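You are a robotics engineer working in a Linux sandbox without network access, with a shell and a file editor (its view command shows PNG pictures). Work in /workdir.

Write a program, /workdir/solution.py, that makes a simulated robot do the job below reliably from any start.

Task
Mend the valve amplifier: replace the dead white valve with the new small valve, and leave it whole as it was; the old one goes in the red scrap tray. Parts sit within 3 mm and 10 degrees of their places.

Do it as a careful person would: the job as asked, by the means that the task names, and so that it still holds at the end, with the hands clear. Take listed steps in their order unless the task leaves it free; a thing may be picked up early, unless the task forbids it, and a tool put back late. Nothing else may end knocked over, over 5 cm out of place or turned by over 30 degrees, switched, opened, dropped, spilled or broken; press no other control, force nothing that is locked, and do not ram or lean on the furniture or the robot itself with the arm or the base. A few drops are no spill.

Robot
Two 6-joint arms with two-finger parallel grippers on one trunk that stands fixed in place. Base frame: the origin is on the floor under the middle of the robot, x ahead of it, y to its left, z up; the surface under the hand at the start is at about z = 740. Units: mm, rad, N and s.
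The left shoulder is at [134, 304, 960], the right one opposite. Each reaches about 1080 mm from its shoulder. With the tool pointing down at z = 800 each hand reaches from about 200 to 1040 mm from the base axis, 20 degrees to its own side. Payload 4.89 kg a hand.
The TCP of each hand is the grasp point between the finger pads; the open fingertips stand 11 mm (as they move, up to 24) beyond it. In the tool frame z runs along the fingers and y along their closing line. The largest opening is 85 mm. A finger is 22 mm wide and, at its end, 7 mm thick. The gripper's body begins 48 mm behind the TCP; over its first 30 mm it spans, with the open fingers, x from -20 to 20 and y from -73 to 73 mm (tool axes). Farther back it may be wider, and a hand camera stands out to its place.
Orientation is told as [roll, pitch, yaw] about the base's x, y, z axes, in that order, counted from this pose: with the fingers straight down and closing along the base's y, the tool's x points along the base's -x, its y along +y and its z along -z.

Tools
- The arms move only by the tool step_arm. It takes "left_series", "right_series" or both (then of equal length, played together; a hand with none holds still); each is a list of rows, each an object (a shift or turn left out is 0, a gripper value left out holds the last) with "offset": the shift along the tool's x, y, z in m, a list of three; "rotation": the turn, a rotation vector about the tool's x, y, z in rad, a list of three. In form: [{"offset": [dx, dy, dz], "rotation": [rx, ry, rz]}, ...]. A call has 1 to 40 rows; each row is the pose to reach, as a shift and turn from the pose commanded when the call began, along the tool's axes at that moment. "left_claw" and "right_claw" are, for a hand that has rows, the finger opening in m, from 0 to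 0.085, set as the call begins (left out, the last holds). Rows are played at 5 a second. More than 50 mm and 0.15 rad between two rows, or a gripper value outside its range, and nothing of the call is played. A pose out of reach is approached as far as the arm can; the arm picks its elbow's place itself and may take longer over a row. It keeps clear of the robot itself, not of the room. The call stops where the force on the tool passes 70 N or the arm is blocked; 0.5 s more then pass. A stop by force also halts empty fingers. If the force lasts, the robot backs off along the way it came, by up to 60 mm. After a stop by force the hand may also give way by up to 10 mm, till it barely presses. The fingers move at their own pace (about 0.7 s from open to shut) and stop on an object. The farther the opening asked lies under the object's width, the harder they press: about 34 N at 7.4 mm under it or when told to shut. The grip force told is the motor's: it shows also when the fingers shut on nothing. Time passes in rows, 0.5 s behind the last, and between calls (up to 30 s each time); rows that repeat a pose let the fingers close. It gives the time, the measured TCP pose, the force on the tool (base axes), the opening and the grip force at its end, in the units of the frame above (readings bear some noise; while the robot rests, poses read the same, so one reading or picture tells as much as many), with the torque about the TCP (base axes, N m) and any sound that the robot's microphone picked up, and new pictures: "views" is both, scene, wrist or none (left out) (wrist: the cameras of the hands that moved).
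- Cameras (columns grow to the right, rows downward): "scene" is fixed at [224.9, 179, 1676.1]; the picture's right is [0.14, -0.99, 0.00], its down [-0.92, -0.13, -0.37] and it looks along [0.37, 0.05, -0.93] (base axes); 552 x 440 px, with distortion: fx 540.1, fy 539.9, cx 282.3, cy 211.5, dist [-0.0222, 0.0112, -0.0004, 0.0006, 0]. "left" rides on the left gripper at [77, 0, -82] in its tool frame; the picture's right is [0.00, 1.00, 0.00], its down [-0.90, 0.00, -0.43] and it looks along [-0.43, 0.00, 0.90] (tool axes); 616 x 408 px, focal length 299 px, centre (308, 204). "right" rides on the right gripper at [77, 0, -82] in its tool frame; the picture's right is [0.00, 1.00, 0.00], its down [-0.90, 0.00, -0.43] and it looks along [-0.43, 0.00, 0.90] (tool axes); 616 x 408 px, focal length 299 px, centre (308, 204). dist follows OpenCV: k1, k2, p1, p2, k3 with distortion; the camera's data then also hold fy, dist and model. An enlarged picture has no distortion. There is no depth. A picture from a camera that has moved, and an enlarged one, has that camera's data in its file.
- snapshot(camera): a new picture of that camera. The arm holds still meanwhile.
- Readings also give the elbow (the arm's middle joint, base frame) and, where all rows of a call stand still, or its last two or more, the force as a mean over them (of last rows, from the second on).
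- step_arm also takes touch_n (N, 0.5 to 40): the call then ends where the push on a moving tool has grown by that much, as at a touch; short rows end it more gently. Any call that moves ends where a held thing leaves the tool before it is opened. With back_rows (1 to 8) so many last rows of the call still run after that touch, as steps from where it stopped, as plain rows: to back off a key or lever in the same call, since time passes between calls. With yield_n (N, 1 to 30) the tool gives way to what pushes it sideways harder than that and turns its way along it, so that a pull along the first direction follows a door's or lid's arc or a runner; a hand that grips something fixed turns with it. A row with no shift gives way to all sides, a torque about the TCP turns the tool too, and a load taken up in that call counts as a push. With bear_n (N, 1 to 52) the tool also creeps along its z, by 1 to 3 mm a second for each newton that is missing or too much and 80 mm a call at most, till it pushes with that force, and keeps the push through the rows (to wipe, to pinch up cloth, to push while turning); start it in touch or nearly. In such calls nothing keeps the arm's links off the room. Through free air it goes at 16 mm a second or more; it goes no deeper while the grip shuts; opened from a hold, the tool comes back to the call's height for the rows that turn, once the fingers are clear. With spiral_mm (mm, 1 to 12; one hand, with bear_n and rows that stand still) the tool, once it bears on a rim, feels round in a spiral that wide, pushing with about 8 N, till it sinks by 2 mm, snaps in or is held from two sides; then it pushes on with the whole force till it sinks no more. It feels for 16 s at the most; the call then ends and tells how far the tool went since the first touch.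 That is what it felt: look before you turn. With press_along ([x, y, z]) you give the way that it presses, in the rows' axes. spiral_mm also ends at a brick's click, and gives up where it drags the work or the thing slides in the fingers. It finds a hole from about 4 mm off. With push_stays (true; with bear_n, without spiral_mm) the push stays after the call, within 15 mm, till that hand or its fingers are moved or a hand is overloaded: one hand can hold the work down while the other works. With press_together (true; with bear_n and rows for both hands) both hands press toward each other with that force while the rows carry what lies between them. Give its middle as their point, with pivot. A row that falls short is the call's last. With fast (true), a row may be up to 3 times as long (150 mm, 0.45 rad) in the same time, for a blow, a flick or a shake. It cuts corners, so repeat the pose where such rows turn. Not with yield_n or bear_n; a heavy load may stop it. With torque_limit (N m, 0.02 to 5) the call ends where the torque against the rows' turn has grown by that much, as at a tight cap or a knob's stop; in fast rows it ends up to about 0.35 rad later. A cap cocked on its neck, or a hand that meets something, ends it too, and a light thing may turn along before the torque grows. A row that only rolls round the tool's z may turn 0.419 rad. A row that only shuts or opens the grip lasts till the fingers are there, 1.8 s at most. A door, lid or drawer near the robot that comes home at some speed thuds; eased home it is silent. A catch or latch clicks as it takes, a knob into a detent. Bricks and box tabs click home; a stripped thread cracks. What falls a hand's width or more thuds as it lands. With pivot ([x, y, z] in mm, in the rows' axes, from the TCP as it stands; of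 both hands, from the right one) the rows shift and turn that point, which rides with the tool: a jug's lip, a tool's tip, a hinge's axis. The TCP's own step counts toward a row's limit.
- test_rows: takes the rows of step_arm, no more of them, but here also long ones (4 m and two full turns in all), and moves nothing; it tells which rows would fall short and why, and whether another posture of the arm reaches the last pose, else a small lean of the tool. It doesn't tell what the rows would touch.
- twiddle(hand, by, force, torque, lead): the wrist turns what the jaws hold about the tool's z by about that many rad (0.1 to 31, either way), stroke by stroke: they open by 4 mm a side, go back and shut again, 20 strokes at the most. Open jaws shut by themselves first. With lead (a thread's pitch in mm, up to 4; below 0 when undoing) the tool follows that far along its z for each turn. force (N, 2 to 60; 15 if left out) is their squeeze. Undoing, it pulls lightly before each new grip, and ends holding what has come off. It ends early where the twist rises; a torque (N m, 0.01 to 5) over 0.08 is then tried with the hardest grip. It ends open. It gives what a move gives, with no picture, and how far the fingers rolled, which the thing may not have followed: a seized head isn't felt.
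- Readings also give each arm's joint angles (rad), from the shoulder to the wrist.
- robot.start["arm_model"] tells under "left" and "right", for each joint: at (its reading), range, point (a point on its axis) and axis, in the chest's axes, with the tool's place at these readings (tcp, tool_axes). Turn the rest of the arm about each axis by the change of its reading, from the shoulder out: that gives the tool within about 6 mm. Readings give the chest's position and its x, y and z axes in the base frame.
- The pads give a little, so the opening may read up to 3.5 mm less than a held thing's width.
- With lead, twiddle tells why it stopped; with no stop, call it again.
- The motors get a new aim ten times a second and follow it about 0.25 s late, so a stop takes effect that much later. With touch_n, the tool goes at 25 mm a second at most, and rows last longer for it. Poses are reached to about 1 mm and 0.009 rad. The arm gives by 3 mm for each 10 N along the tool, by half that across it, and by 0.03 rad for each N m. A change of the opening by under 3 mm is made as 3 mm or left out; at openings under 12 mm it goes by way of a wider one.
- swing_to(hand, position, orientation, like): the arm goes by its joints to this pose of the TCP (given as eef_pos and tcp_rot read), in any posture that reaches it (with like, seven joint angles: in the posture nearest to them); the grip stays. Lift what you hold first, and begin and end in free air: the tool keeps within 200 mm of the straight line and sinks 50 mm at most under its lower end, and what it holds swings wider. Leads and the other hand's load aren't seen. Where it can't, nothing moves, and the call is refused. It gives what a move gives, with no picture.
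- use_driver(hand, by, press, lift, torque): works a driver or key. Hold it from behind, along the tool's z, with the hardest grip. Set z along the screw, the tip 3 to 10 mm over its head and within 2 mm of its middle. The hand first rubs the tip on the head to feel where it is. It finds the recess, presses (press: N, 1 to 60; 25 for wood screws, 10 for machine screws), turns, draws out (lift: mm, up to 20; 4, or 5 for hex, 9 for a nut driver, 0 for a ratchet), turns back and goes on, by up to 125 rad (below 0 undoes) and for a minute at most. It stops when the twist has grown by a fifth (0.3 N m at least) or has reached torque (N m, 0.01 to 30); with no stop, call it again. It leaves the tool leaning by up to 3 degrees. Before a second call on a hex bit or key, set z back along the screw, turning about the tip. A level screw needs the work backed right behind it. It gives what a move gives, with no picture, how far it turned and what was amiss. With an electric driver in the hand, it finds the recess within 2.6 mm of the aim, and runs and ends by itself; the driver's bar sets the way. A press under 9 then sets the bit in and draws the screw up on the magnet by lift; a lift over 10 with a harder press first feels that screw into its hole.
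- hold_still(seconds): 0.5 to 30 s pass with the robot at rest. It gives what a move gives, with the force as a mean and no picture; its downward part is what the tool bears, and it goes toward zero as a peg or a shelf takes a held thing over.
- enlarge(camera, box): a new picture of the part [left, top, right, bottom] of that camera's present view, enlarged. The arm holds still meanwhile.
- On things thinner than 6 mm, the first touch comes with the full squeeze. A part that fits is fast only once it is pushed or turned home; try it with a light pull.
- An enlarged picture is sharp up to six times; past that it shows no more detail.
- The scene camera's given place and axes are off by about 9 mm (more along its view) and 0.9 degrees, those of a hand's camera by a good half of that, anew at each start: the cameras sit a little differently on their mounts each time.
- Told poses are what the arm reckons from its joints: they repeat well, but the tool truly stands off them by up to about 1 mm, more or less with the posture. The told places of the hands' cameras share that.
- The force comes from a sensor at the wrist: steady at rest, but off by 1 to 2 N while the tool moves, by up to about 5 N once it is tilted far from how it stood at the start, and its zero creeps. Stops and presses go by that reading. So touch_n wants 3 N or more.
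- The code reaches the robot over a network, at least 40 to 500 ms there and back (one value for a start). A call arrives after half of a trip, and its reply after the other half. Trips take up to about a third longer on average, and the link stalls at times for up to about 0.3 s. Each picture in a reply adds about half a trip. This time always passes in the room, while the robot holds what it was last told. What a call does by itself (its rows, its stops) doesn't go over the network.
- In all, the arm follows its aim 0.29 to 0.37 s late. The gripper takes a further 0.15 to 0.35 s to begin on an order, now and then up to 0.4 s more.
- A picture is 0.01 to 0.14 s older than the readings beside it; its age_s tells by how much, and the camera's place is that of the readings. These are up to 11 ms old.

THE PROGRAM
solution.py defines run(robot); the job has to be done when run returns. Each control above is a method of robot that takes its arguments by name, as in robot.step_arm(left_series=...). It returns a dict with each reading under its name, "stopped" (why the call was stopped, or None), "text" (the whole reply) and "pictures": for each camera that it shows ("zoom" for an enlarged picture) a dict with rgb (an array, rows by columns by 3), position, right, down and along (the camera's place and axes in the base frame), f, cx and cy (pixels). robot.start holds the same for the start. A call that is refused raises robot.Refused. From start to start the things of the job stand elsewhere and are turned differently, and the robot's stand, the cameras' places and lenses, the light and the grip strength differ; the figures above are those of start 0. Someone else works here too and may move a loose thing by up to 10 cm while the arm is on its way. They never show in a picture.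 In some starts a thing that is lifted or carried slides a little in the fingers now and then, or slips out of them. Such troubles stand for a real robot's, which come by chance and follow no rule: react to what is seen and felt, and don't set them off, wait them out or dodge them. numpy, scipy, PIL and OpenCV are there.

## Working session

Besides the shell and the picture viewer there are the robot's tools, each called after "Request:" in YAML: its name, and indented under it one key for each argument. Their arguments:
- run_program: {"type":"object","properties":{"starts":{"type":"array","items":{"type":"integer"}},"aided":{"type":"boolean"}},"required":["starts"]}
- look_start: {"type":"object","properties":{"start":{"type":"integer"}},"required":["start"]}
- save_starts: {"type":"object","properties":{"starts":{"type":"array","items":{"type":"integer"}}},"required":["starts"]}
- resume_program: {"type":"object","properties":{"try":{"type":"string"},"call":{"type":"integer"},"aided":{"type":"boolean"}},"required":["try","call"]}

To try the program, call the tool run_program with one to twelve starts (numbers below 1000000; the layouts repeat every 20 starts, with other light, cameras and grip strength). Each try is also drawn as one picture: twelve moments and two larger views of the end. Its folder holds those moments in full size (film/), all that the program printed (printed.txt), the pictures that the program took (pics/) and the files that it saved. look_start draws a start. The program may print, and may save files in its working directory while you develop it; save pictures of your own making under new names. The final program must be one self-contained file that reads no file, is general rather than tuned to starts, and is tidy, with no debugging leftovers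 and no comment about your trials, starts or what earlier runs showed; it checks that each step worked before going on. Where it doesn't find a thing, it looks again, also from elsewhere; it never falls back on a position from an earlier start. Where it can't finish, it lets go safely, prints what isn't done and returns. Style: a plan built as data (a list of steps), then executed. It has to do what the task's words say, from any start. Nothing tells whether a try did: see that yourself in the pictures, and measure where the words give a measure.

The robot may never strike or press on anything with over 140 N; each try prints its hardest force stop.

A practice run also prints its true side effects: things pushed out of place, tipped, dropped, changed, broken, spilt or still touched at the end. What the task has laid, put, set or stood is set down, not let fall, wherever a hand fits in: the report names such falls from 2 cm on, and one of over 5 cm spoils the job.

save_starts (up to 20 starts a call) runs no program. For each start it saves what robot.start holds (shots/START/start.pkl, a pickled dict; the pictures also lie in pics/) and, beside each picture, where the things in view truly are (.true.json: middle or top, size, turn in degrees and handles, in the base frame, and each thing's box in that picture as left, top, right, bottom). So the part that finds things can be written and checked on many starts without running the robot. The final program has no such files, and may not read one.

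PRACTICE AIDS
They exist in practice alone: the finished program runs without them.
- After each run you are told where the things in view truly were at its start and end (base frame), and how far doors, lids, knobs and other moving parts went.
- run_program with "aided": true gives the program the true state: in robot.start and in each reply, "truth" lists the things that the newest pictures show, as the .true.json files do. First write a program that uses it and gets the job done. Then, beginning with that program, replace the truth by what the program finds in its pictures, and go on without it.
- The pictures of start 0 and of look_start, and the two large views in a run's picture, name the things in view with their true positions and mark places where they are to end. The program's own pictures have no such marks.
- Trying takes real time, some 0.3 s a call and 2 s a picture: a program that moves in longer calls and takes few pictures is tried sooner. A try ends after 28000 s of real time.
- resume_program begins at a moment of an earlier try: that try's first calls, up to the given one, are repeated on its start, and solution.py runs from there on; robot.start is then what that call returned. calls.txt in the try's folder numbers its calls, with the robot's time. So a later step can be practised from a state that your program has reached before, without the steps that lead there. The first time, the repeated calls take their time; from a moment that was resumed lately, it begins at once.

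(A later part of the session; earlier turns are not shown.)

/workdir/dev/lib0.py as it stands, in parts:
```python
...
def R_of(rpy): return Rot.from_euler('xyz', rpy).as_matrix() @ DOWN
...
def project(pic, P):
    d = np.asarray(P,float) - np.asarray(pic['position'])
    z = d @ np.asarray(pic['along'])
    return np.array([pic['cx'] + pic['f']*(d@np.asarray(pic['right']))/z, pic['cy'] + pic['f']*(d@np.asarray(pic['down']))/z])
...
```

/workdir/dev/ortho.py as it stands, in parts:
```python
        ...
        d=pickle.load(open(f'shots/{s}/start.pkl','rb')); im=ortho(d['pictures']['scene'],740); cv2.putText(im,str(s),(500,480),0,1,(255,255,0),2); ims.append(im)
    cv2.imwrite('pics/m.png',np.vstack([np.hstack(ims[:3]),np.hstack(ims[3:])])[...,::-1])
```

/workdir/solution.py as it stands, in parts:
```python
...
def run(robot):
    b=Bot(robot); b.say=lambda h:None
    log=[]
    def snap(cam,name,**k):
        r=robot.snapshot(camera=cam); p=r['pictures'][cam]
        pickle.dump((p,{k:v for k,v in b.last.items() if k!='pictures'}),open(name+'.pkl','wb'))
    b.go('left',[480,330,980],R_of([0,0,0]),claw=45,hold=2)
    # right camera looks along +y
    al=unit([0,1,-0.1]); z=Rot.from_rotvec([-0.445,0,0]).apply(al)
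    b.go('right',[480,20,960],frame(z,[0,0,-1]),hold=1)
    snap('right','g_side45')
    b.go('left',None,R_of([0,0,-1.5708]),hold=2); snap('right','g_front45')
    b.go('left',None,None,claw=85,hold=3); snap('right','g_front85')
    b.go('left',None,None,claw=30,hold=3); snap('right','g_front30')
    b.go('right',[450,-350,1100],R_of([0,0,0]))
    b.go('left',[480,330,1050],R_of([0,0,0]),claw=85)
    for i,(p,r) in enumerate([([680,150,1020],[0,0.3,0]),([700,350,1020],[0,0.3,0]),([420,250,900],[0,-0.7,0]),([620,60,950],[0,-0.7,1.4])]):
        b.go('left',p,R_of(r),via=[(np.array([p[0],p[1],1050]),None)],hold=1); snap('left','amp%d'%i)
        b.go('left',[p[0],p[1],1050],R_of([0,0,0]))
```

Request:
run_program:
  starts: [0]

```text
start 0: the program ran to its end; ended at 45 s after 23 calls; force stops 0; side effects: none; picture: runs/008_start0/film.png
truly, at the start (base frame, mm): big power valve middle [575.0, 332.0, 848.0], turned -90.0 degrees; big power valve middle [575.0, 392.0, 848.0], turned -90.0 degrees; new small valve middle [561.0, 504.0, 756.0], turned -46.0 degrees; blue shielding can middle [575.0, 215.0, 841.0], turned -90.0 degrees; dead white valve middle [575.0, 215.0, 839.0], turned -90.0 degrees; scrap tray top [541.0, 18.0, 744.0], turned -101.0 degrees; red scrap tray middle [541.0, 18.0, 756.0], turned -101.0 degrees; yellow jack plug middle [588.0, -93.0, 747.0], turned 179.0 degrees; red jack plug middle [544.0, -111.0, 747.0], turned 179.0 degrees; green jack plug middle [632.0, -109.0, 747.0], turned 179.0 degrees; purple jack plug middle [676.0, -99.0, 747.0], turned 179.0 degrees; valve amplifier chassis middle [606.0, 270.0, 803.0], turned -90.0 degrees; valve block middle [705.0, 522.0, 751.0], turned -90.0 degrees
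truly, at the end (base frame, mm): big power valve middle [575.0, 332.0, 848.0], turned -90.0 degrees; big power valve middle [575.0, 392.0, 848.0], turned -90.0 degrees; blue shielding can middle [575.0, 215.0, 841.0], turned -90.0 degrees; dead white valve middle [575.0, 215.0, 839.0], turned -90.0 degrees; scrap tray top [541.0, 18.0, 744.0], turned -101.0 degrees; red scrap tray middle [541.0, 18.0, 756.0], turned -101.0 degrees; yellow jack plug middle [588.0, -93.0, 747.0], turned 179.0 degrees; valve amplifier chassis middle [606.0, 270.0, 803.0], turned -90.0 degrees; purple jack plug middle [676.0, -99.0, 747.0], turned 179.0 degrees; green jack plug middle [632.0, -109.0, 747.0], turned 179.0 degrees; red jack plug middle [544.0, -111.0, 747.0], turned 179.0 degrees; valve leaflet middle [885.0, 291.0, 873.0], turned -89.0 degrees
```

```bash
cd /workdir && cat > /tmp/t.py <<'EOF'
import sys; sys.path.insert(0,'dev')
from lib0 import *
def plane(pic,o,ex,ey,xr,yr,s):
    a=np.arange(xr[0],xr[1],s); b=np.arange(yr[0],yr[1],s)
    P=o+a[None,:,None]*ex+b[:,None,None]*ey-pic['position']; d=P@pic['along']
    im=cv2.remap(pic['rgb'],(pic['cx']+pic['f']*(P@pic['right'])/d).astype('f4'),(pic['cy']+pic['f']*(P@pic['down'])/d).astype('f4'),cv2.INTER_CUBIC)
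    im=(255*(im/255.)**0.6).astype('u1'); ov=im.copy()
    for v in range(int(math.ceil(xr[0]/20)*20),xr[1],20):
        c=int((v-xr[0])/s); cv2.line(ov,(c,0),(c,999),(0,255,0)); cv2.putText(im,str(v),(c-8,10),0,0.3,(255,0,0))
    for v in range(int(math.ceil(yr[0]/20)*20),yr[1],20):
        c=int((v-yr[0])/s); cv2.line(ov,(0,c),(999,c),(0,255,0)); cv2.putText(im,str(v),(0,c),0,0.3,(255,0,0))
    return cv2.addWeighted(im,0.8,ov,0.2,0)
ims=[]
for n in ['g_side45','g_front85','g_front45','g_front30']:
    pic,l=pickle.load(open(f'runs/008_start0/{n}.pkl','rb')); p=np.array(l['left_eef_pos']); R=R_of(l['left_tcp_rot'])
    ims.append(plane(pic,p,R[:,0] if 'side' in n else R[:,1],R[:,2],(-110,120),(-240,40),0.5))
cv2.imwrite('pics/m.png',np.hstack(ims)[...,::-1])
EOF
python3 /tmp/t.py
```

```text
(no output)
```

View /workdir/pics/m.png

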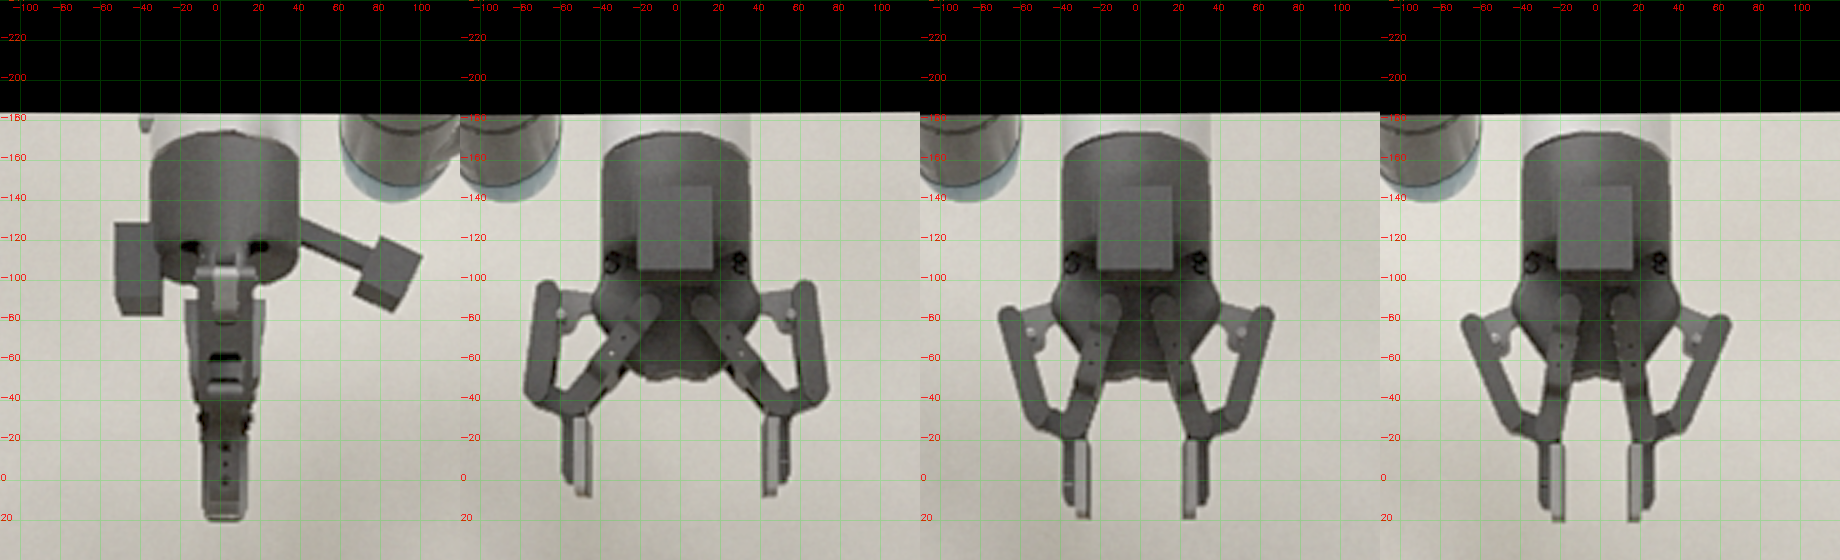

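```bash
cd /workdir && cat > /tmp/t.py <<'EOF'
import sys; sys.path.insert(0,'dev')
from lib0 import *
import itertools
c=np.array([575,215,0.])
boxes=[((-50,123),(-115,225),(740,795)),((38,118),(130,210),(795,867)),((45,110),(7,73),(795,853)),((70,102),(-100,-68),(795,850)),((-19,19),(98,136),(795,900)),((-19,19),(158,196),(795,900)),((-62,-50),(-30,150),(757,777))]
ims=[]
for n in range(4):
    pic,l=pickle.load(open(f'runs/008_start0/amp{n}.pkl','rb')); S=1.5
    im=cv2.resize((255*(pic['rgb']/255.)**0.6).astype('u1'),None,fx=S,fy=S,interpolation=cv2.INTER_CUBIC)
    def ln(a,b,col=(0,255,0)):
        if min((a-pic['position'])@pic['along'],(b-pic['position'])@pic['along'])<20: return
        cv2.line(im,tuple((project(pic,a)*S).astype(int)),tuple((project(pic,b)*S).astype(int)),col)
    for bx in boxes:
        V=[np.array(v,float)+c for v in itertools.product(*bx)]
        for i,j in itertools.combinations(range(8),2):
            if bin(i^j).count('1')==1: ln(V[i],V[j])
    Rz=Rot.from_euler('z',1,degrees=True).as_matrix(); o=np.array([885,291,0.])
    V=[o+Rz@np.array(v) for v in [(-96,-210,740),(-96,210,740),(40,210,1005),(40,-210,1005)]]
    for i in range(4): ln(V[i],V[i-1],(255,0,0))
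    ims.append(im)
cv2.imwrite('pics/m.png',np.vstack([np.hstack(ims[:2]),np.hstack(ims[2:])])[...,::-1])
EOF
python3 /tmp/t.py
```

```text
(no output)
```

View /workdir/pics/m.png

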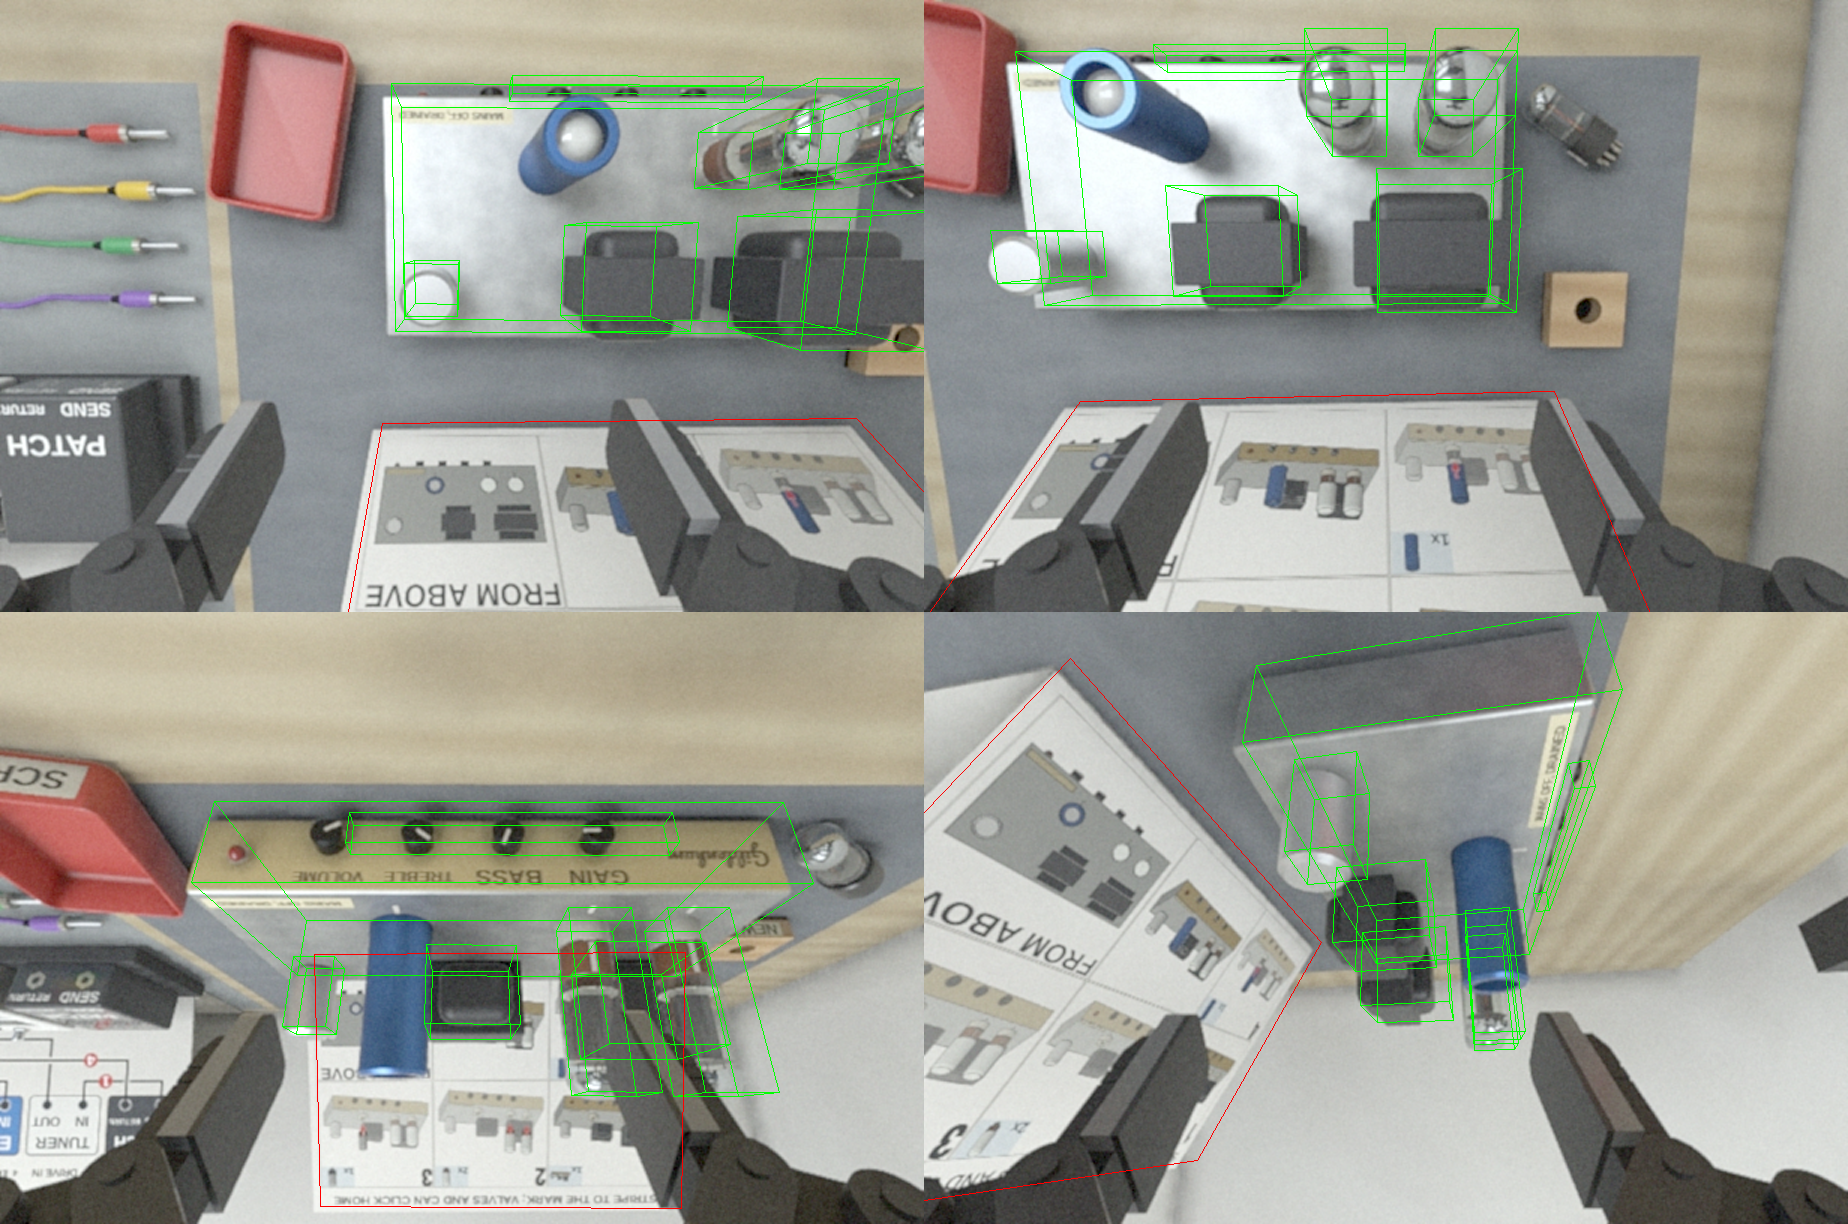

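```bash
cd /workdir && cat > dev/p1_motion.py <<'EOF'
"""Replace the dead valve of a valve amplifier with the left hand.

The can comes off and is stood on the bench, the dead valve is laid in the tray, the new one is
stood in its wooden block, taken again from above with its stripe toward the hand camera and
pushed home, and the can goes back on. Lengths are in mm, poses are 4 x 4 matrices in the base
frame. A part's own frame has its origin at its foot and z along its axis.
"""
import itertools
import math
from collections import namedtuple
from dataclasses import dataclass

import cv2
import numpy as np
from scipy.optimize import least_squares
from scipy.spatial.transform import Rotation

TABLE = 740.0
DECK = TABLE + 55.0
SOCKET_TOP = DECK + 15.0
BLOCK_TOP = TABLE + 22.0
TRAY_FLOOR = TABLE + 4.0
TRAY_RIM = TABLE + 32.0
SPIGOT = 14.0
PAD_TIP = 22.0
FULLY_OPEN = 85.0

# length; radius where it is gripped; radius that it lies on; place of a side grip from the foot
Kind = namedtuple("Kind", "length radius girth station")
VALVE = Kind(86.0, 14.5, 16.0, 54.0)
CAN = Kind(92.0, 20.5, 20.5, 50.0)

# The amplifier about its small socket, x away from the front: centre, half sizes, rounding.
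AMPLIFIER = [
    ((38, 55, DECK - 28), (85, 170, 28), 0),
    ((-54, 30, DECK - 28), (8, 125, 11), 0),
    ((80, 45, DECK + 30), (38, 36, 30), 0),
    ((82, 165, DECK + 36), (41, 43, 36), 0),
    ((87, -85, DECK + 20), (0, 0, 22), 18),
    ((0, 117, DECK + 45), (0, 0, 43), 19),
    ((0, 177, DECK + 45), (0, 0, 43), 19),
]
TRUNK = [((-20, 0, 420), (170, 520, 420), 0), ((60, 420, 900), (0, 0, 70), 80)]

X, Y, Z = np.eye(3)


class Trouble(Exception):
    """A step did not work out; it may be tried again."""


# ---------------------------------------------------------------------------------- geometry

def unit(v):
    return v / np.linalg.norm(v, axis=-1, keepdims=True)


def rigid(position=(0, 0, 0), turn=(0, 0, 0)):
    pose = np.eye(4)
    pose[:3, :3] = cv2.Rodrigues(np.array(turn, float))[0]
    pose[:3, 3] = position
    return pose


def spin(angle):
    return rigid(turn=Z * angle)


def frame(position, z, x):
    z = unit(np.asarray(z, float))
    x = unit(x - z * (z @ x))
    pose = rigid(position)
    pose[:3, :3] = np.column_stack([x, np.cross(z, x), z])
    return pose


def moved(pose, shift):
    return rigid(shift) @ pose


def place(pose, points):
    return np.asarray(points, float) @ pose[:3, :3].T + pose[:3, 3]


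def inverse(pose):
    return np.linalg.inv(pose)


def turn_of(pose):
    return Rotation.from_matrix(pose[:3, :3]).as_rotvec()


def heading(angle):
    return np.array([math.cos(angle), math.sin(angle), 0.0])


def bearing(v):
    return math.atan2(v[1], v[0])


def wrap(angle):
    return (angle + math.pi) % math.tau - math.pi


def degrees(*angles):
    return [math.radians(a) for a in angles]


def circle(count):
    return np.arange(count) * math.tau / count


def lying(kind, x, y, yaw, floor=TABLE):
    """A part on its side with its middle over (x, y), its top toward yaw and its x axis up."""
    return frame(np.array([x, y, floor + kind.girth]) - heading(yaw) * kind.length / 2, heading(yaw), Z)


def middle(kind, pose):
    return place(pose, Z * kind.length / 2)


def between(start, end, stride, swing, long_way=False):
    """Poses on a straight line from start to end, with the twist about the tool's z kept apart."""
    z0, z1 = start[:3, 2], end[:3, 2]
    axis = np.cross(z0, z1)
    tilt = axis / max(np.linalg.norm(axis), 1e-9) * math.atan2(np.linalg.norm(axis), z0 @ z1)
    rest = inverse(rigid(turn=tilt) @ start) @ end
    twist = bearing(rest[:3, 0])
    if long_way:
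        twist -= math.copysign(math.tau, twist)
    shift = end[:3, 3] - start[:3, 3]
    count = math.ceil(max(np.linalg.norm(shift) / stride, math.hypot(np.linalg.norm(tilt), twist) / swing, 1))
    poses = []
    for part in np.arange(1, count + 1) / count:
        pose = rigid(turn=tilt * part) @ start @ spin(twist * part)
        pose[:3, 3] = start[:3, 3] + shift * part
        poses.append(pose)
    return poses


# ------------------------------------------------------------------------------------- the arm

class Linkage:
    """One arm's kinematics, from the model that the robot tells."""

    JOINTS = [0, 1, 3, 4, 5, 6]

    def __init__(self, start, side):
        model, chest = start["arm_model"][side], np.array(start["chest position"])
        self.home = np.array(model["at"])[self.JOINTS]
        self.low, self.high = (np.array(model["range"])[self.JOINTS] + [0.08, -0.08]).T
        self.low[2], self.low[4], self.high[4] = 0.4, 0.45, 2.5
        self.points = np.array(model["point"])[self.JOINTS] + chest
        self.axes = unit(np.array(model["axis"])[self.JOINTS])
        self.tool = frame(model["tcp"] + chest, model["tool_axes"][2], np.array(model["tool_axes"][0]))

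    def forward(self, angles):
        turn, shift, points, axes = np.eye(3), np.zeros(3), [], []
        for point, axis, angle in zip(self.points, self.axes, angles - self.home):
            points.append(turn @ point + shift)
            axes.append(turn @ axis)
            turn = turn @ cv2.Rodrigues(axis * angle)[0]
            shift = points[-1] - turn @ point
        chain = rigid(shift)
        chain[:3, :3] = turn
        return chain @ self.tool, np.array(points), np.array(axes)

    def solve(self, pose, near=None):
        """Joint angles for a pose: next to the angles given, else in the arm's usual posture."""
        angles = (self.home if near is None else near).copy()
        if near is None:
            angles[5] += bearing((inverse(self.tool) @ pose)[:3, 0]) * (self.axes[5] @ self.tool[:3, 2])
        for _ in range(25):
            reached, points, axes = self.forward(angles)
            error = np.r_[(pose - reached)[:3, 3] / 300, cv2.Rodrigues(pose[:3, :3] @ reached[:3, :3].T)[0].ravel()]
            if np.linalg.norm(error) < 2e-3:
                if near is None:
                    angles[5] = wrap(angles[5])
                return angles if np.all((self.low < angles) & (angles < self.high)) else None
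            slope = np.vstack([np.cross(axes, reached[:3, 3] - points).T / 300, axes.T])
            step = np.linalg.solve(slope.T @ slope + 1e-4 * np.eye(6), slope.T @ error)
            angles += step * min(1.0, 0.5 / np.abs(step).max())
        return None

    def balls(self, angles):
        """Forearm and wrist as spheres (x, y, z, radius), with room to spare."""
        _, (_, _, elbow, wrist, knuckle, hand), axes = self.forward(angles)
        outward = unit(wrist - knuckle)
        forearm = [np.r_[elbow + (wrist - elbow) * t, 72 - 20 * t] for t in np.linspace(0, 1, 7)]
        return np.array(forearm + [np.r_[p, 54] for p in (
            wrist + 20 * outward, (wrist + knuckle) / 2, knuckle - 10 * axes[4], (knuckle + hand) / 2, hand)])


def hand_balls(opening):
    """Fingers, gripper and camera as spheres in the tool frame; the first 16 are the pads."""
    half, drawn = opening / 2, 11 * max(0.0, (opening - 35) / 50) ** 2
    pads = [(x, s * (half + y), z - drawn, r) for s in (-1, 1) for x, y, z, r in (
        (-7, 4, 18, 4), (7, 4, 18, 4), (-5, 5, 8, 6), (5, 5, 8, 6),
        (-5, 6, -2, 7), (5, 6, -2, 7), (-5, 6, -12, 7), (5, 6, -12, 7))]
    links = [(0, s * y, z, r) for s in (-1, 1) for y, z, r in (
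        (half + 18, -32 - drawn, 15), (half + 5, -38 - drawn, 19), (half / 2 + 36, -56 - drawn, 17),
        (55, -80 - drawn, 19), (18, -72, 26))]
    body = [(0, 0, -115, 46), (0, 0, -150, 46), (0, 0, -190, 48), (-43, 0, -95, 26), (-43, 0, -118, 26),
            (82, 0, -102, 30), (55, 0, -120, 18)]
    return np.array(pads + links + body, float)


def part_balls(kind, pose):
    along = np.linspace(10, kind.length - 10, 5)
    return np.column_stack([place(pose, np.outer(along, Z)), np.full(5, kind.girth)])


class Arm:
    """Plays poses on one arm and keeps its latest readings."""

    def __init__(self, robot, side):
        self.robot, self.side, self.reading = robot, side, robot.start
        self.linkage = Linkage(robot.start, side)
        self.aim = self.pose
        self.heard = ""

    @property
    def pose(self):
        pose = rigid(self.reading[self.side + "_eef_pos"])
        pose[:3, :3] = Rotation.from_euler("xyz", self.reading[self.side + "_tcp_rot"]).as_matrix() * [-1, 1, -1]
        return pose

    @property
    def angles(self):
        return np.array(self.reading[self.side + "_joint angles"])[Linkage.JOINTS]

    @property
    def opening(self):
        return self.reading[self.side + "_opening"]

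    def play(self, poses, claw=None, **options):
        """Go through the poses. Returns why the robot stopped early, or None."""
        for first in range(0, len(poses), 40):
            chunk, back = poses[first:first + 40], inverse(self.aim)
            rows = [{"offset": ((back @ p)[:3, 3] / 1000).tolist(), "rotation": turn_of(back @ p).tolist()}
                    for p in chunk]
            order = {self.side + "_series": rows}
            if claw is not None:
                order[self.side + "_claw"] = claw / 1000
            self.reading = self.robot.step_arm(**order, **options)
            self.heard += " " + str(self.reading.get("heard", ""))
            gap = inverse(chunk[-1]) @ self.pose
            if self.reading["stopped"] or "bear_n" in options or np.linalg.norm(gap[:3, 3]) > 4:
                self.aim = self.pose
            else:
                self.aim = chunk[-1] @ rigid(gap[:3, 3] * 0.4, turn_of(gap) * 0.4)
            if self.reading["stopped"]:
                return self.reading["stopped"]
        return None

    def line(self, goal, stride=25.0, swing=0.1, rest=0, **options):
        return self.play(between(self.aim, goal, stride, swing) + [goal] * rest, **options)

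    def fingers(self, opening):
        self.play([self.aim] * 3, claw=opening)


# ------------------------------------------------------------------------------------ the room

class Room:
    """What is known to stand about, as named groups of rounded boxes."""

    def __init__(self):
        self.groups = {}
        self.put("table", np.eye(4), [((1000, 0, TABLE - 50), (2000, 2000, 50), 0)])
        self.put("trunk", np.eye(4), TRUNK)

    def put(self, name, pose, boxes):
        self.groups[name] = [(pose @ rigid(centre), np.array(half, float), rounding)
                             for centre, half, rounding in boxes]

    def put_part(self, name, kind, pose):
        self.put(name, pose, [((0, 0, kind.length / 2), (0, 0, kind.length / 2 - 12), kind.girth)])

    def forget(self, name):
        self.groups.pop(name, None)

    def boxes(self, ignore=()):
        return [box for name, group in self.groups.items() if name not in ignore for box in group]

    def clearance(self, balls, ignore=()):
        poses, halves, roundings = (np.array(column) for column in zip(*self.boxes(ignore)))
        local = np.einsum("nbi,bij->nbj", balls[:, None, :3] - poses[:, :3, 3], poses[:, :3, :3])
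        beyond = np.abs(local) - halves
        distance = np.linalg.norm(np.maximum(beyond, 0), axis=2) + np.minimum(beyond.max(axis=2), 0)
        return float((distance - roundings - balls[:, 3:]).min())


Option = namedtuple("Option", "cost poses note", defaults=[None])


class Pilot:
    """Chooses poses and ways for the working arm that keep clear of the room."""

    def __init__(self, arm, room):
        self.arm, self.room = arm, room
        self.load = np.zeros((0, 4))
        self.crossings = []

    def clearance(self, pose, angles, opening, ignore=(), loaded=False):
        hand = np.vstack([hand_balls(opening), self.load]) if loaded else hand_balls(opening)
        hand[:, :3] = place(pose, hand[:, :3])
        links = self.arm.linkage.balls(angles)
        folded = np.linalg.norm(hand[:, None, :3] - links[:8, :3], axis=2) - hand[:, 3:] - links[:8, 3]
        low = self.room.clearance(hand[:16], ignore)
        rest = self.room.clearance(np.vstack([hand[16:], links]), ignore)
        spare = self.room.clearance(np.vstack([hand, links]), (*ignore, "table"))
        return min(low, rest, folded.min()), spare

    def choose(self, options, opening, ignore=(), wanted=15.0):
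        """The best option whose poses are all in reach and clear, or None."""
        best, least = None, math.inf
        for option in sorted(options, key=lambda o: o.cost):
            if option.cost >= least:
                break
            angles, room_left = None, wanted
            for pose in option.poses:
                angles = self.arm.linkage.solve(pose, angles)
                hard, spare = (-1, 0) if angles is None else self.clearance(pose, angles, opening, ignore)
                if hard < 0:
                    break
                room_left = min(room_left, spare)
            else:
                cost = option.cost + 2 * (1 - room_left / wanted) + 0.1 * np.abs(angles - self.arm.angles).max()
                if cost < least:
                    best, least = option, cost
        return best and best._replace(cost=least)

    def ways(self, start, goal):
        """Lists of corners to go by, the short and low ones first."""
        def over(pose, height, where=None):
            return moved(pose, np.r_[(pose[:2, 3] if where is None else where), height] - pose[:3, 3])

        def effort(corners):
            points = np.array([c[:3, 3] for c in [start] + corners])
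            return np.linalg.norm(np.diff(points, axis=0), axis=1).sum() + 3 * bool(len(self.load)) * points[:, 2].max()

        ways = [[goal]]
        for rise in (0, 25, 55, 90, 140, 200):
            height = max(start[2, 3], goal[2, 3]) + rise
            ways.append([over(start, height), over(goal, height), goal])
            for spot in self.crossings:
                ways.append([over(start, height), over(start, height, spot), over(goal, height, spot),
                             over(goal, height), goal])
                ways += [[over(start, height), over(turned, height, spot), over(goal, height), goal]
                         for turned in (start, goal)]
        return sorted(ways, key=effort)

    def route(self, goal, opening, ignore=(), margin=6.0):
        start, first, last = self.arm.aim, self.arm.angles, self.arm.linkage.solve(goal)
        if last is None:
            return None
        ends = [(pose[:3, 3], self.clearance(pose, angles, opening, ignore, True)[0] - 1)
                for pose, angles in ((start, first), (goal, last))]
        stride, swing = (30.0, 0.12) if len(self.load) else (42.0, 0.14)

        def follow(poses, angles):
            for pose in poses:
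                angles = self.arm.linkage.solve(pose, angles)
                needed = min([margin] + [gap + 0.1 * np.linalg.norm(pose[:3, 3] - at) for at, gap in ends])
                if angles is None or self.clearance(pose, angles, opening, ignore, True)[0] < needed:
                    return None
            return angles

        for corners in self.ways(start, goal):
            poses, angles = [start], first
            for corner in corners:
                if np.allclose(corner, poses[-1], atol=1e-3):
                    continue
                turning = not np.allclose(corner[:3, :3], poses[-1][:3, :3], atol=0.02)
                for long_way in (False, True)[:1 + turning]:
                    leg = between(poses[-1], corner, stride, swing, long_way)
                    reached = follow(leg, angles)
                    if reached is not None:
                        poses, angles = poses + leg + [corner], reached
                        break
                else:
                    break
            else:
                return poses[1:] or [goal]
        return None

    def travel(self, goal, claw=None, ignore=()):
        poses = self.route(goal, max(self.arm.opening, claw or 0), ignore)
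        if poses is None:
            raise Trouble("there is no free way for the arm")
        stopped = self.arm.play(poses, claw)
        if stopped or np.linalg.norm((self.arm.pose - goal)[:3, 3]) > 5:
            raise Trouble("the arm did not get there: %s" % (stopped or "it fell short"))


# --------------------------------------------------------------------------------------- grips

def grip_on(station, depth, lean, flipped=False):
    """The tool in a part's frame, coming from its +x side and leaning over its top by lean.

    The tool's axis meets the part's at station, depth beyond the TCP. The camera is on the
    side of the part's foot unless flipped.
    """
    z = -X * math.cos(lean) - Z * math.sin(lean)
    x = X * math.sin(lean) - Z * math.cos(lean)
    return frame(Z * station - z * depth, z, -x if flipped else x)


def side_grip(kind, lean, roll=0.0, flipped=False):
    """A grip on a lying part with the fingertips just off the bench, or None if that is too shallow."""
    corner = 11 * abs(math.sin(lean)) * math.cos(roll) + (kind.radius + 14) * abs(math.sin(roll))
    depth = PAD_TIP - (kind.girth - 3 - corner) / (math.cos(lean) * math.cos(roll))
    return grip_on(kind.station, max(depth, 4.0), lean, flipped) if depth < 19 else None


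def top_grip(kind, lean=0.0):
    return grip_on(kind.length - 20, 0.0, math.pi / 2 - lean)


def backed(pose, distance):
    return pose @ rigid(-Z * distance)
EOF
cat > dev/layouts.py <<'EOF'
import glob,json,pickle,re,numpy as np
def layouts():
    L={}
    for s in range(20):
        T={}
        for f in glob.glob(f'/workdir/shots/{s}/pics/*.true.json'):
            for t in json.load(open(f))['things']: T.setdefault(t['name'],(t.get('centre',t.get('top')),t['yaw']))
        L[s]=T
    extra={1:{'valve block':([835,392,751],-98),'valve leaflet':([1078,178,873],-91)},2:{'valve leaflet':([1053,282,873],-92)},3:{'valve block':([633,497,751],-82),'valve leaflet':([909,328,873],-82)},
    4:{'valve leaflet':([974,245,873],-88)},5:{'valve block':([757,397,751],-119),'valve leaflet':([961,85,873],-99)},6:{'valve leaflet':([916,364,873],-85)},7:{'valve leaflet':([926,115,873],-92)},
    8:{'valve block':([859,394,751],-75),'valve leaflet':([1170,89,873],-91)},9:{'valve leaflet':([908,223,873],-86)},10:{'valve block':([912,426,751],-60),'valve leaflet':([1162,245,873],-86)},
    11:{'valve leaflet':([1004,157,873],-97)},12:{'valve leaflet':([918,335,873],-84)},0:{'valve leaflet':([885,291,873],-89)}}
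    for s,e in extra.items(): L[s].update(e)
    try:
        for s,e in json.load(open('/workdir/dev/more.json')).items():
            for k,v in e.items(): L[int(s)].setdefault(k,v)
    except FileNotFoundError: pass
    return L
EOF
cat dev/p1_motion.py - > /tmp/t.py <<'EOF'
import sys,time,pickle; sys.path.insert(0,'/workdir/dev')
from layouts import layouts
class R: pass
for s,T in layouts().items():
    r=R(); r.start=pickle.load(open(f'/workdir/shots/{s}/start.pkl','rb'))
    arm=Arm(r,'left'); room=Room(); P=Pilot(arm,room)
    c=np.array(T['blue shielding can'][0])*[1,1,0]
    room.put('amp',rigid(c),AMPLIFIER); room.put('wall',rigid(c),[((0,985,1000),(2000,500,1000),0)])
    lf=T.get('valve leaflet',(c+[290,60,0],-90)); 
    room.put('card',rigid([*lf[0][:2],TABLE],Z*math.radians(lf[1]+90))@rigid([-96,0,0],Y*0.46),[((10,0,148),(10,210,148),0)])
    b=T['valve block']; room.put('block',rigid([*b[0][:2],TABLE],Z*math.radians(b[1])),[((0,0,11),(30,30,11),0)])
    v=T['new small valve']; V=lying(VALVE,*v[0][:2],math.radians(v[1]-90))
    t0=time.time()
    def picks(leans,flips):
        for a in leans:
            for ro in (0,8,-8,15,-15,22,-22):
                for f in flips:
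                    H=side_grip(VALVE,math.radians(a),math.radians(ro),f)
                    if H is not None:
                        g=V@spin(math.radians(ro))@H; yield Option(abs(ro)/20+abs(a-leans[0])/40,[g,backed(g,45),moved(g,Z*40)],(a,ro,f))
    o1=P.choose(picks((45,38,30,52),(False,)),48); o2=P.choose(picks((0,12,-12,25,-25,38,-38),(False,True)),48)
    B=rigid([*b[0][:2],BLOCK_TOP-SPIGOT]); st=[]
    for a in (30,38,45,52):
        H=side_grip(VALVE,math.radians(a))
        o=P.choose([Option(0,[B@spin(az)@H,moved(B@spin(az)@H,Z*35),backed(B@spin(az)@H,45)],round(math.degrees(az))) for az in circle(36)],48)
        st.append(o and (o.note,round(o.cost,1)))
    tops=''
    for az in circle(24):
        opts=[Option(t/3,[g,moved(g,Z*55)],t) for t in (0,3,6,9) for g in [rigid(place(B,Z*66))@rigid(turn=X*math.radians(t))@rigid(-Z*66)@spin(az)@top_grip(VALVE)]]
        o=P.choose(opts,42); tops+='-' if o is None else str(o.note)
    print(s,'direct',o1 and (o1.note,round(o1.cost,1)),'any',o2 and (o2.note,round(o2.cost,1)),'stand',st,tops,round(time.time()-t0,1))
EOF
python3 /tmp/t.py | sed 's/np.float64//g'
```

```text
0 direct ((30, 8, False), (2.8)) any ((-12, 0, True), (0.4)) stand [(180, (0.2)), (180, (0.2)), (180, (0.2)), (180, (0.2))] 0-3000000000000000000000 0.6
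1 direct None any ((-25, 8, False), (1.2)) stand [(190, (0.2)), (190, (0.2)), (190, (0.2)), (180, (0.2))] -9000000000000000--00000 0.8
2 direct None any ((-12, 8, False), (0.8)) stand [(240, (0.2)), (250, (0.2)), (250, (0.1)), (250, (0.1))] 0-6000000000000000000000 0.8
3 direct ((30, 8, False), (0.9)) any ((25, 0, False), (0.8)) stand [(180, (0.3)), (160, (0.2)), (160, (0.2)), (160, (0.2))] 0-300000000000000--00000 0.6
4 direct ((30, 0, False), (0.6)) any ((0, 0, True), (0.1)) stand [(200, (0.2)), (200, (0.2)), (210, (0.2)), (210, (0.1))] 9-9999999999999999999999 0.7
5 direct None any None stand [(180, (0.6)), (180, (0.5)), (180, (0.8)), (180, (1.0))] --0000000000000000000000 0.6
6 direct None any ((-12, 0, True), (0.4)) stand [(210, (0.3)), (160, (0.2)), (160, (0.2)), (160, (0.1))] 0-6000000000000000--0000 0.6
7 direct ((45, 0, False), (0.1)) any ((25, 8, False), (1.6)) stand [(240, (0.2)), (240, (0.2)), (240, (0.2)), (240, (0.1))] 0-0000000000000000000000 0.7
8 direct None any ((12, -8, True), (0.8)) stand [(180, (0.2)), (180, (0.2)), (180, (0.2)), (180, (0.1))] --00000000000000--000000 0.7
9 direct None any ((0, 8, True), (1.4)) stand [(230, (0.2)), (230, (0.2)), (150, (0.1)), (150, (0.1))] 0-3000000000000000000000 0.7
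10 direct ((30, 0, False), (0.5)) any ((0, 0, False), (0.1)) stand [(190, (0.2)), (190, (0.2)), (190, (0.1)), (190, (0.1))] --6666666666666666666666 0.8
11 direct ((30, 8, False), (0.8)) any ((0, 0, False), (0.1)) stand [(210, (0.2)), (220, (0.2)), (220, (0.2)), (220, (0.1))] 0-00000000000000000--000 0.5
12 direct ((30, 0, False), (0.8)) any ((0, 0, True), (0.1)) stand [(190, (0.2)), (180, (0.2)), (180, (0.2)), (180, (0.2))] 0-0000000000000000000000 0.4
13 direct None any ((12, 0, False), (0.4)) stand [(180, (0.3)), (170, (0.2)), (170, (0.2)), (170, (0.2))] 0-000000000000000--00000 0.6
14 direct None any ((12, 0, True), (0.5)) stand [(220, (0.2)), (220, (0.2)), (220, (0.2)), (240, (0.1))] 9-9999999999999999999999 0.9
15 direct None any None stand [(230, (0.2)), (240, (0.1)), (240, (0.1)), (240, (0.1))] 0-0000000000000000000000 0.8
16 direct ((30, 0, False), (0.5)) any ((25, 0, False), (0.8)) stand [(180, (0.3)), (180, (0.2)), (180, (0.2)), (180, (0.3))] 0-00000000000000-0000000 0.6
17 direct None any ((0, -15, True), (0.8)) stand [(190, (1.0)), (190, (1.1)), (190, (0.9)), (190, (0.5))] 0-3333333333333333333333 0.8
18 direct None any ((0, 0, False), (0.1)) stand [(190, (2.0)), (180, (1.0)), (170, (0.2)), (170, (0.2))] 0-00000000000000-0000000 0.5
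19 direct ((30, 0, False), (2.1)) any ((0, 0, False), (0.2)) stand [(210, (0.2)), (210, (0.2)), (210, (0.2)), (220, (0.2))] 6-6666666666666666666666 0.7
```

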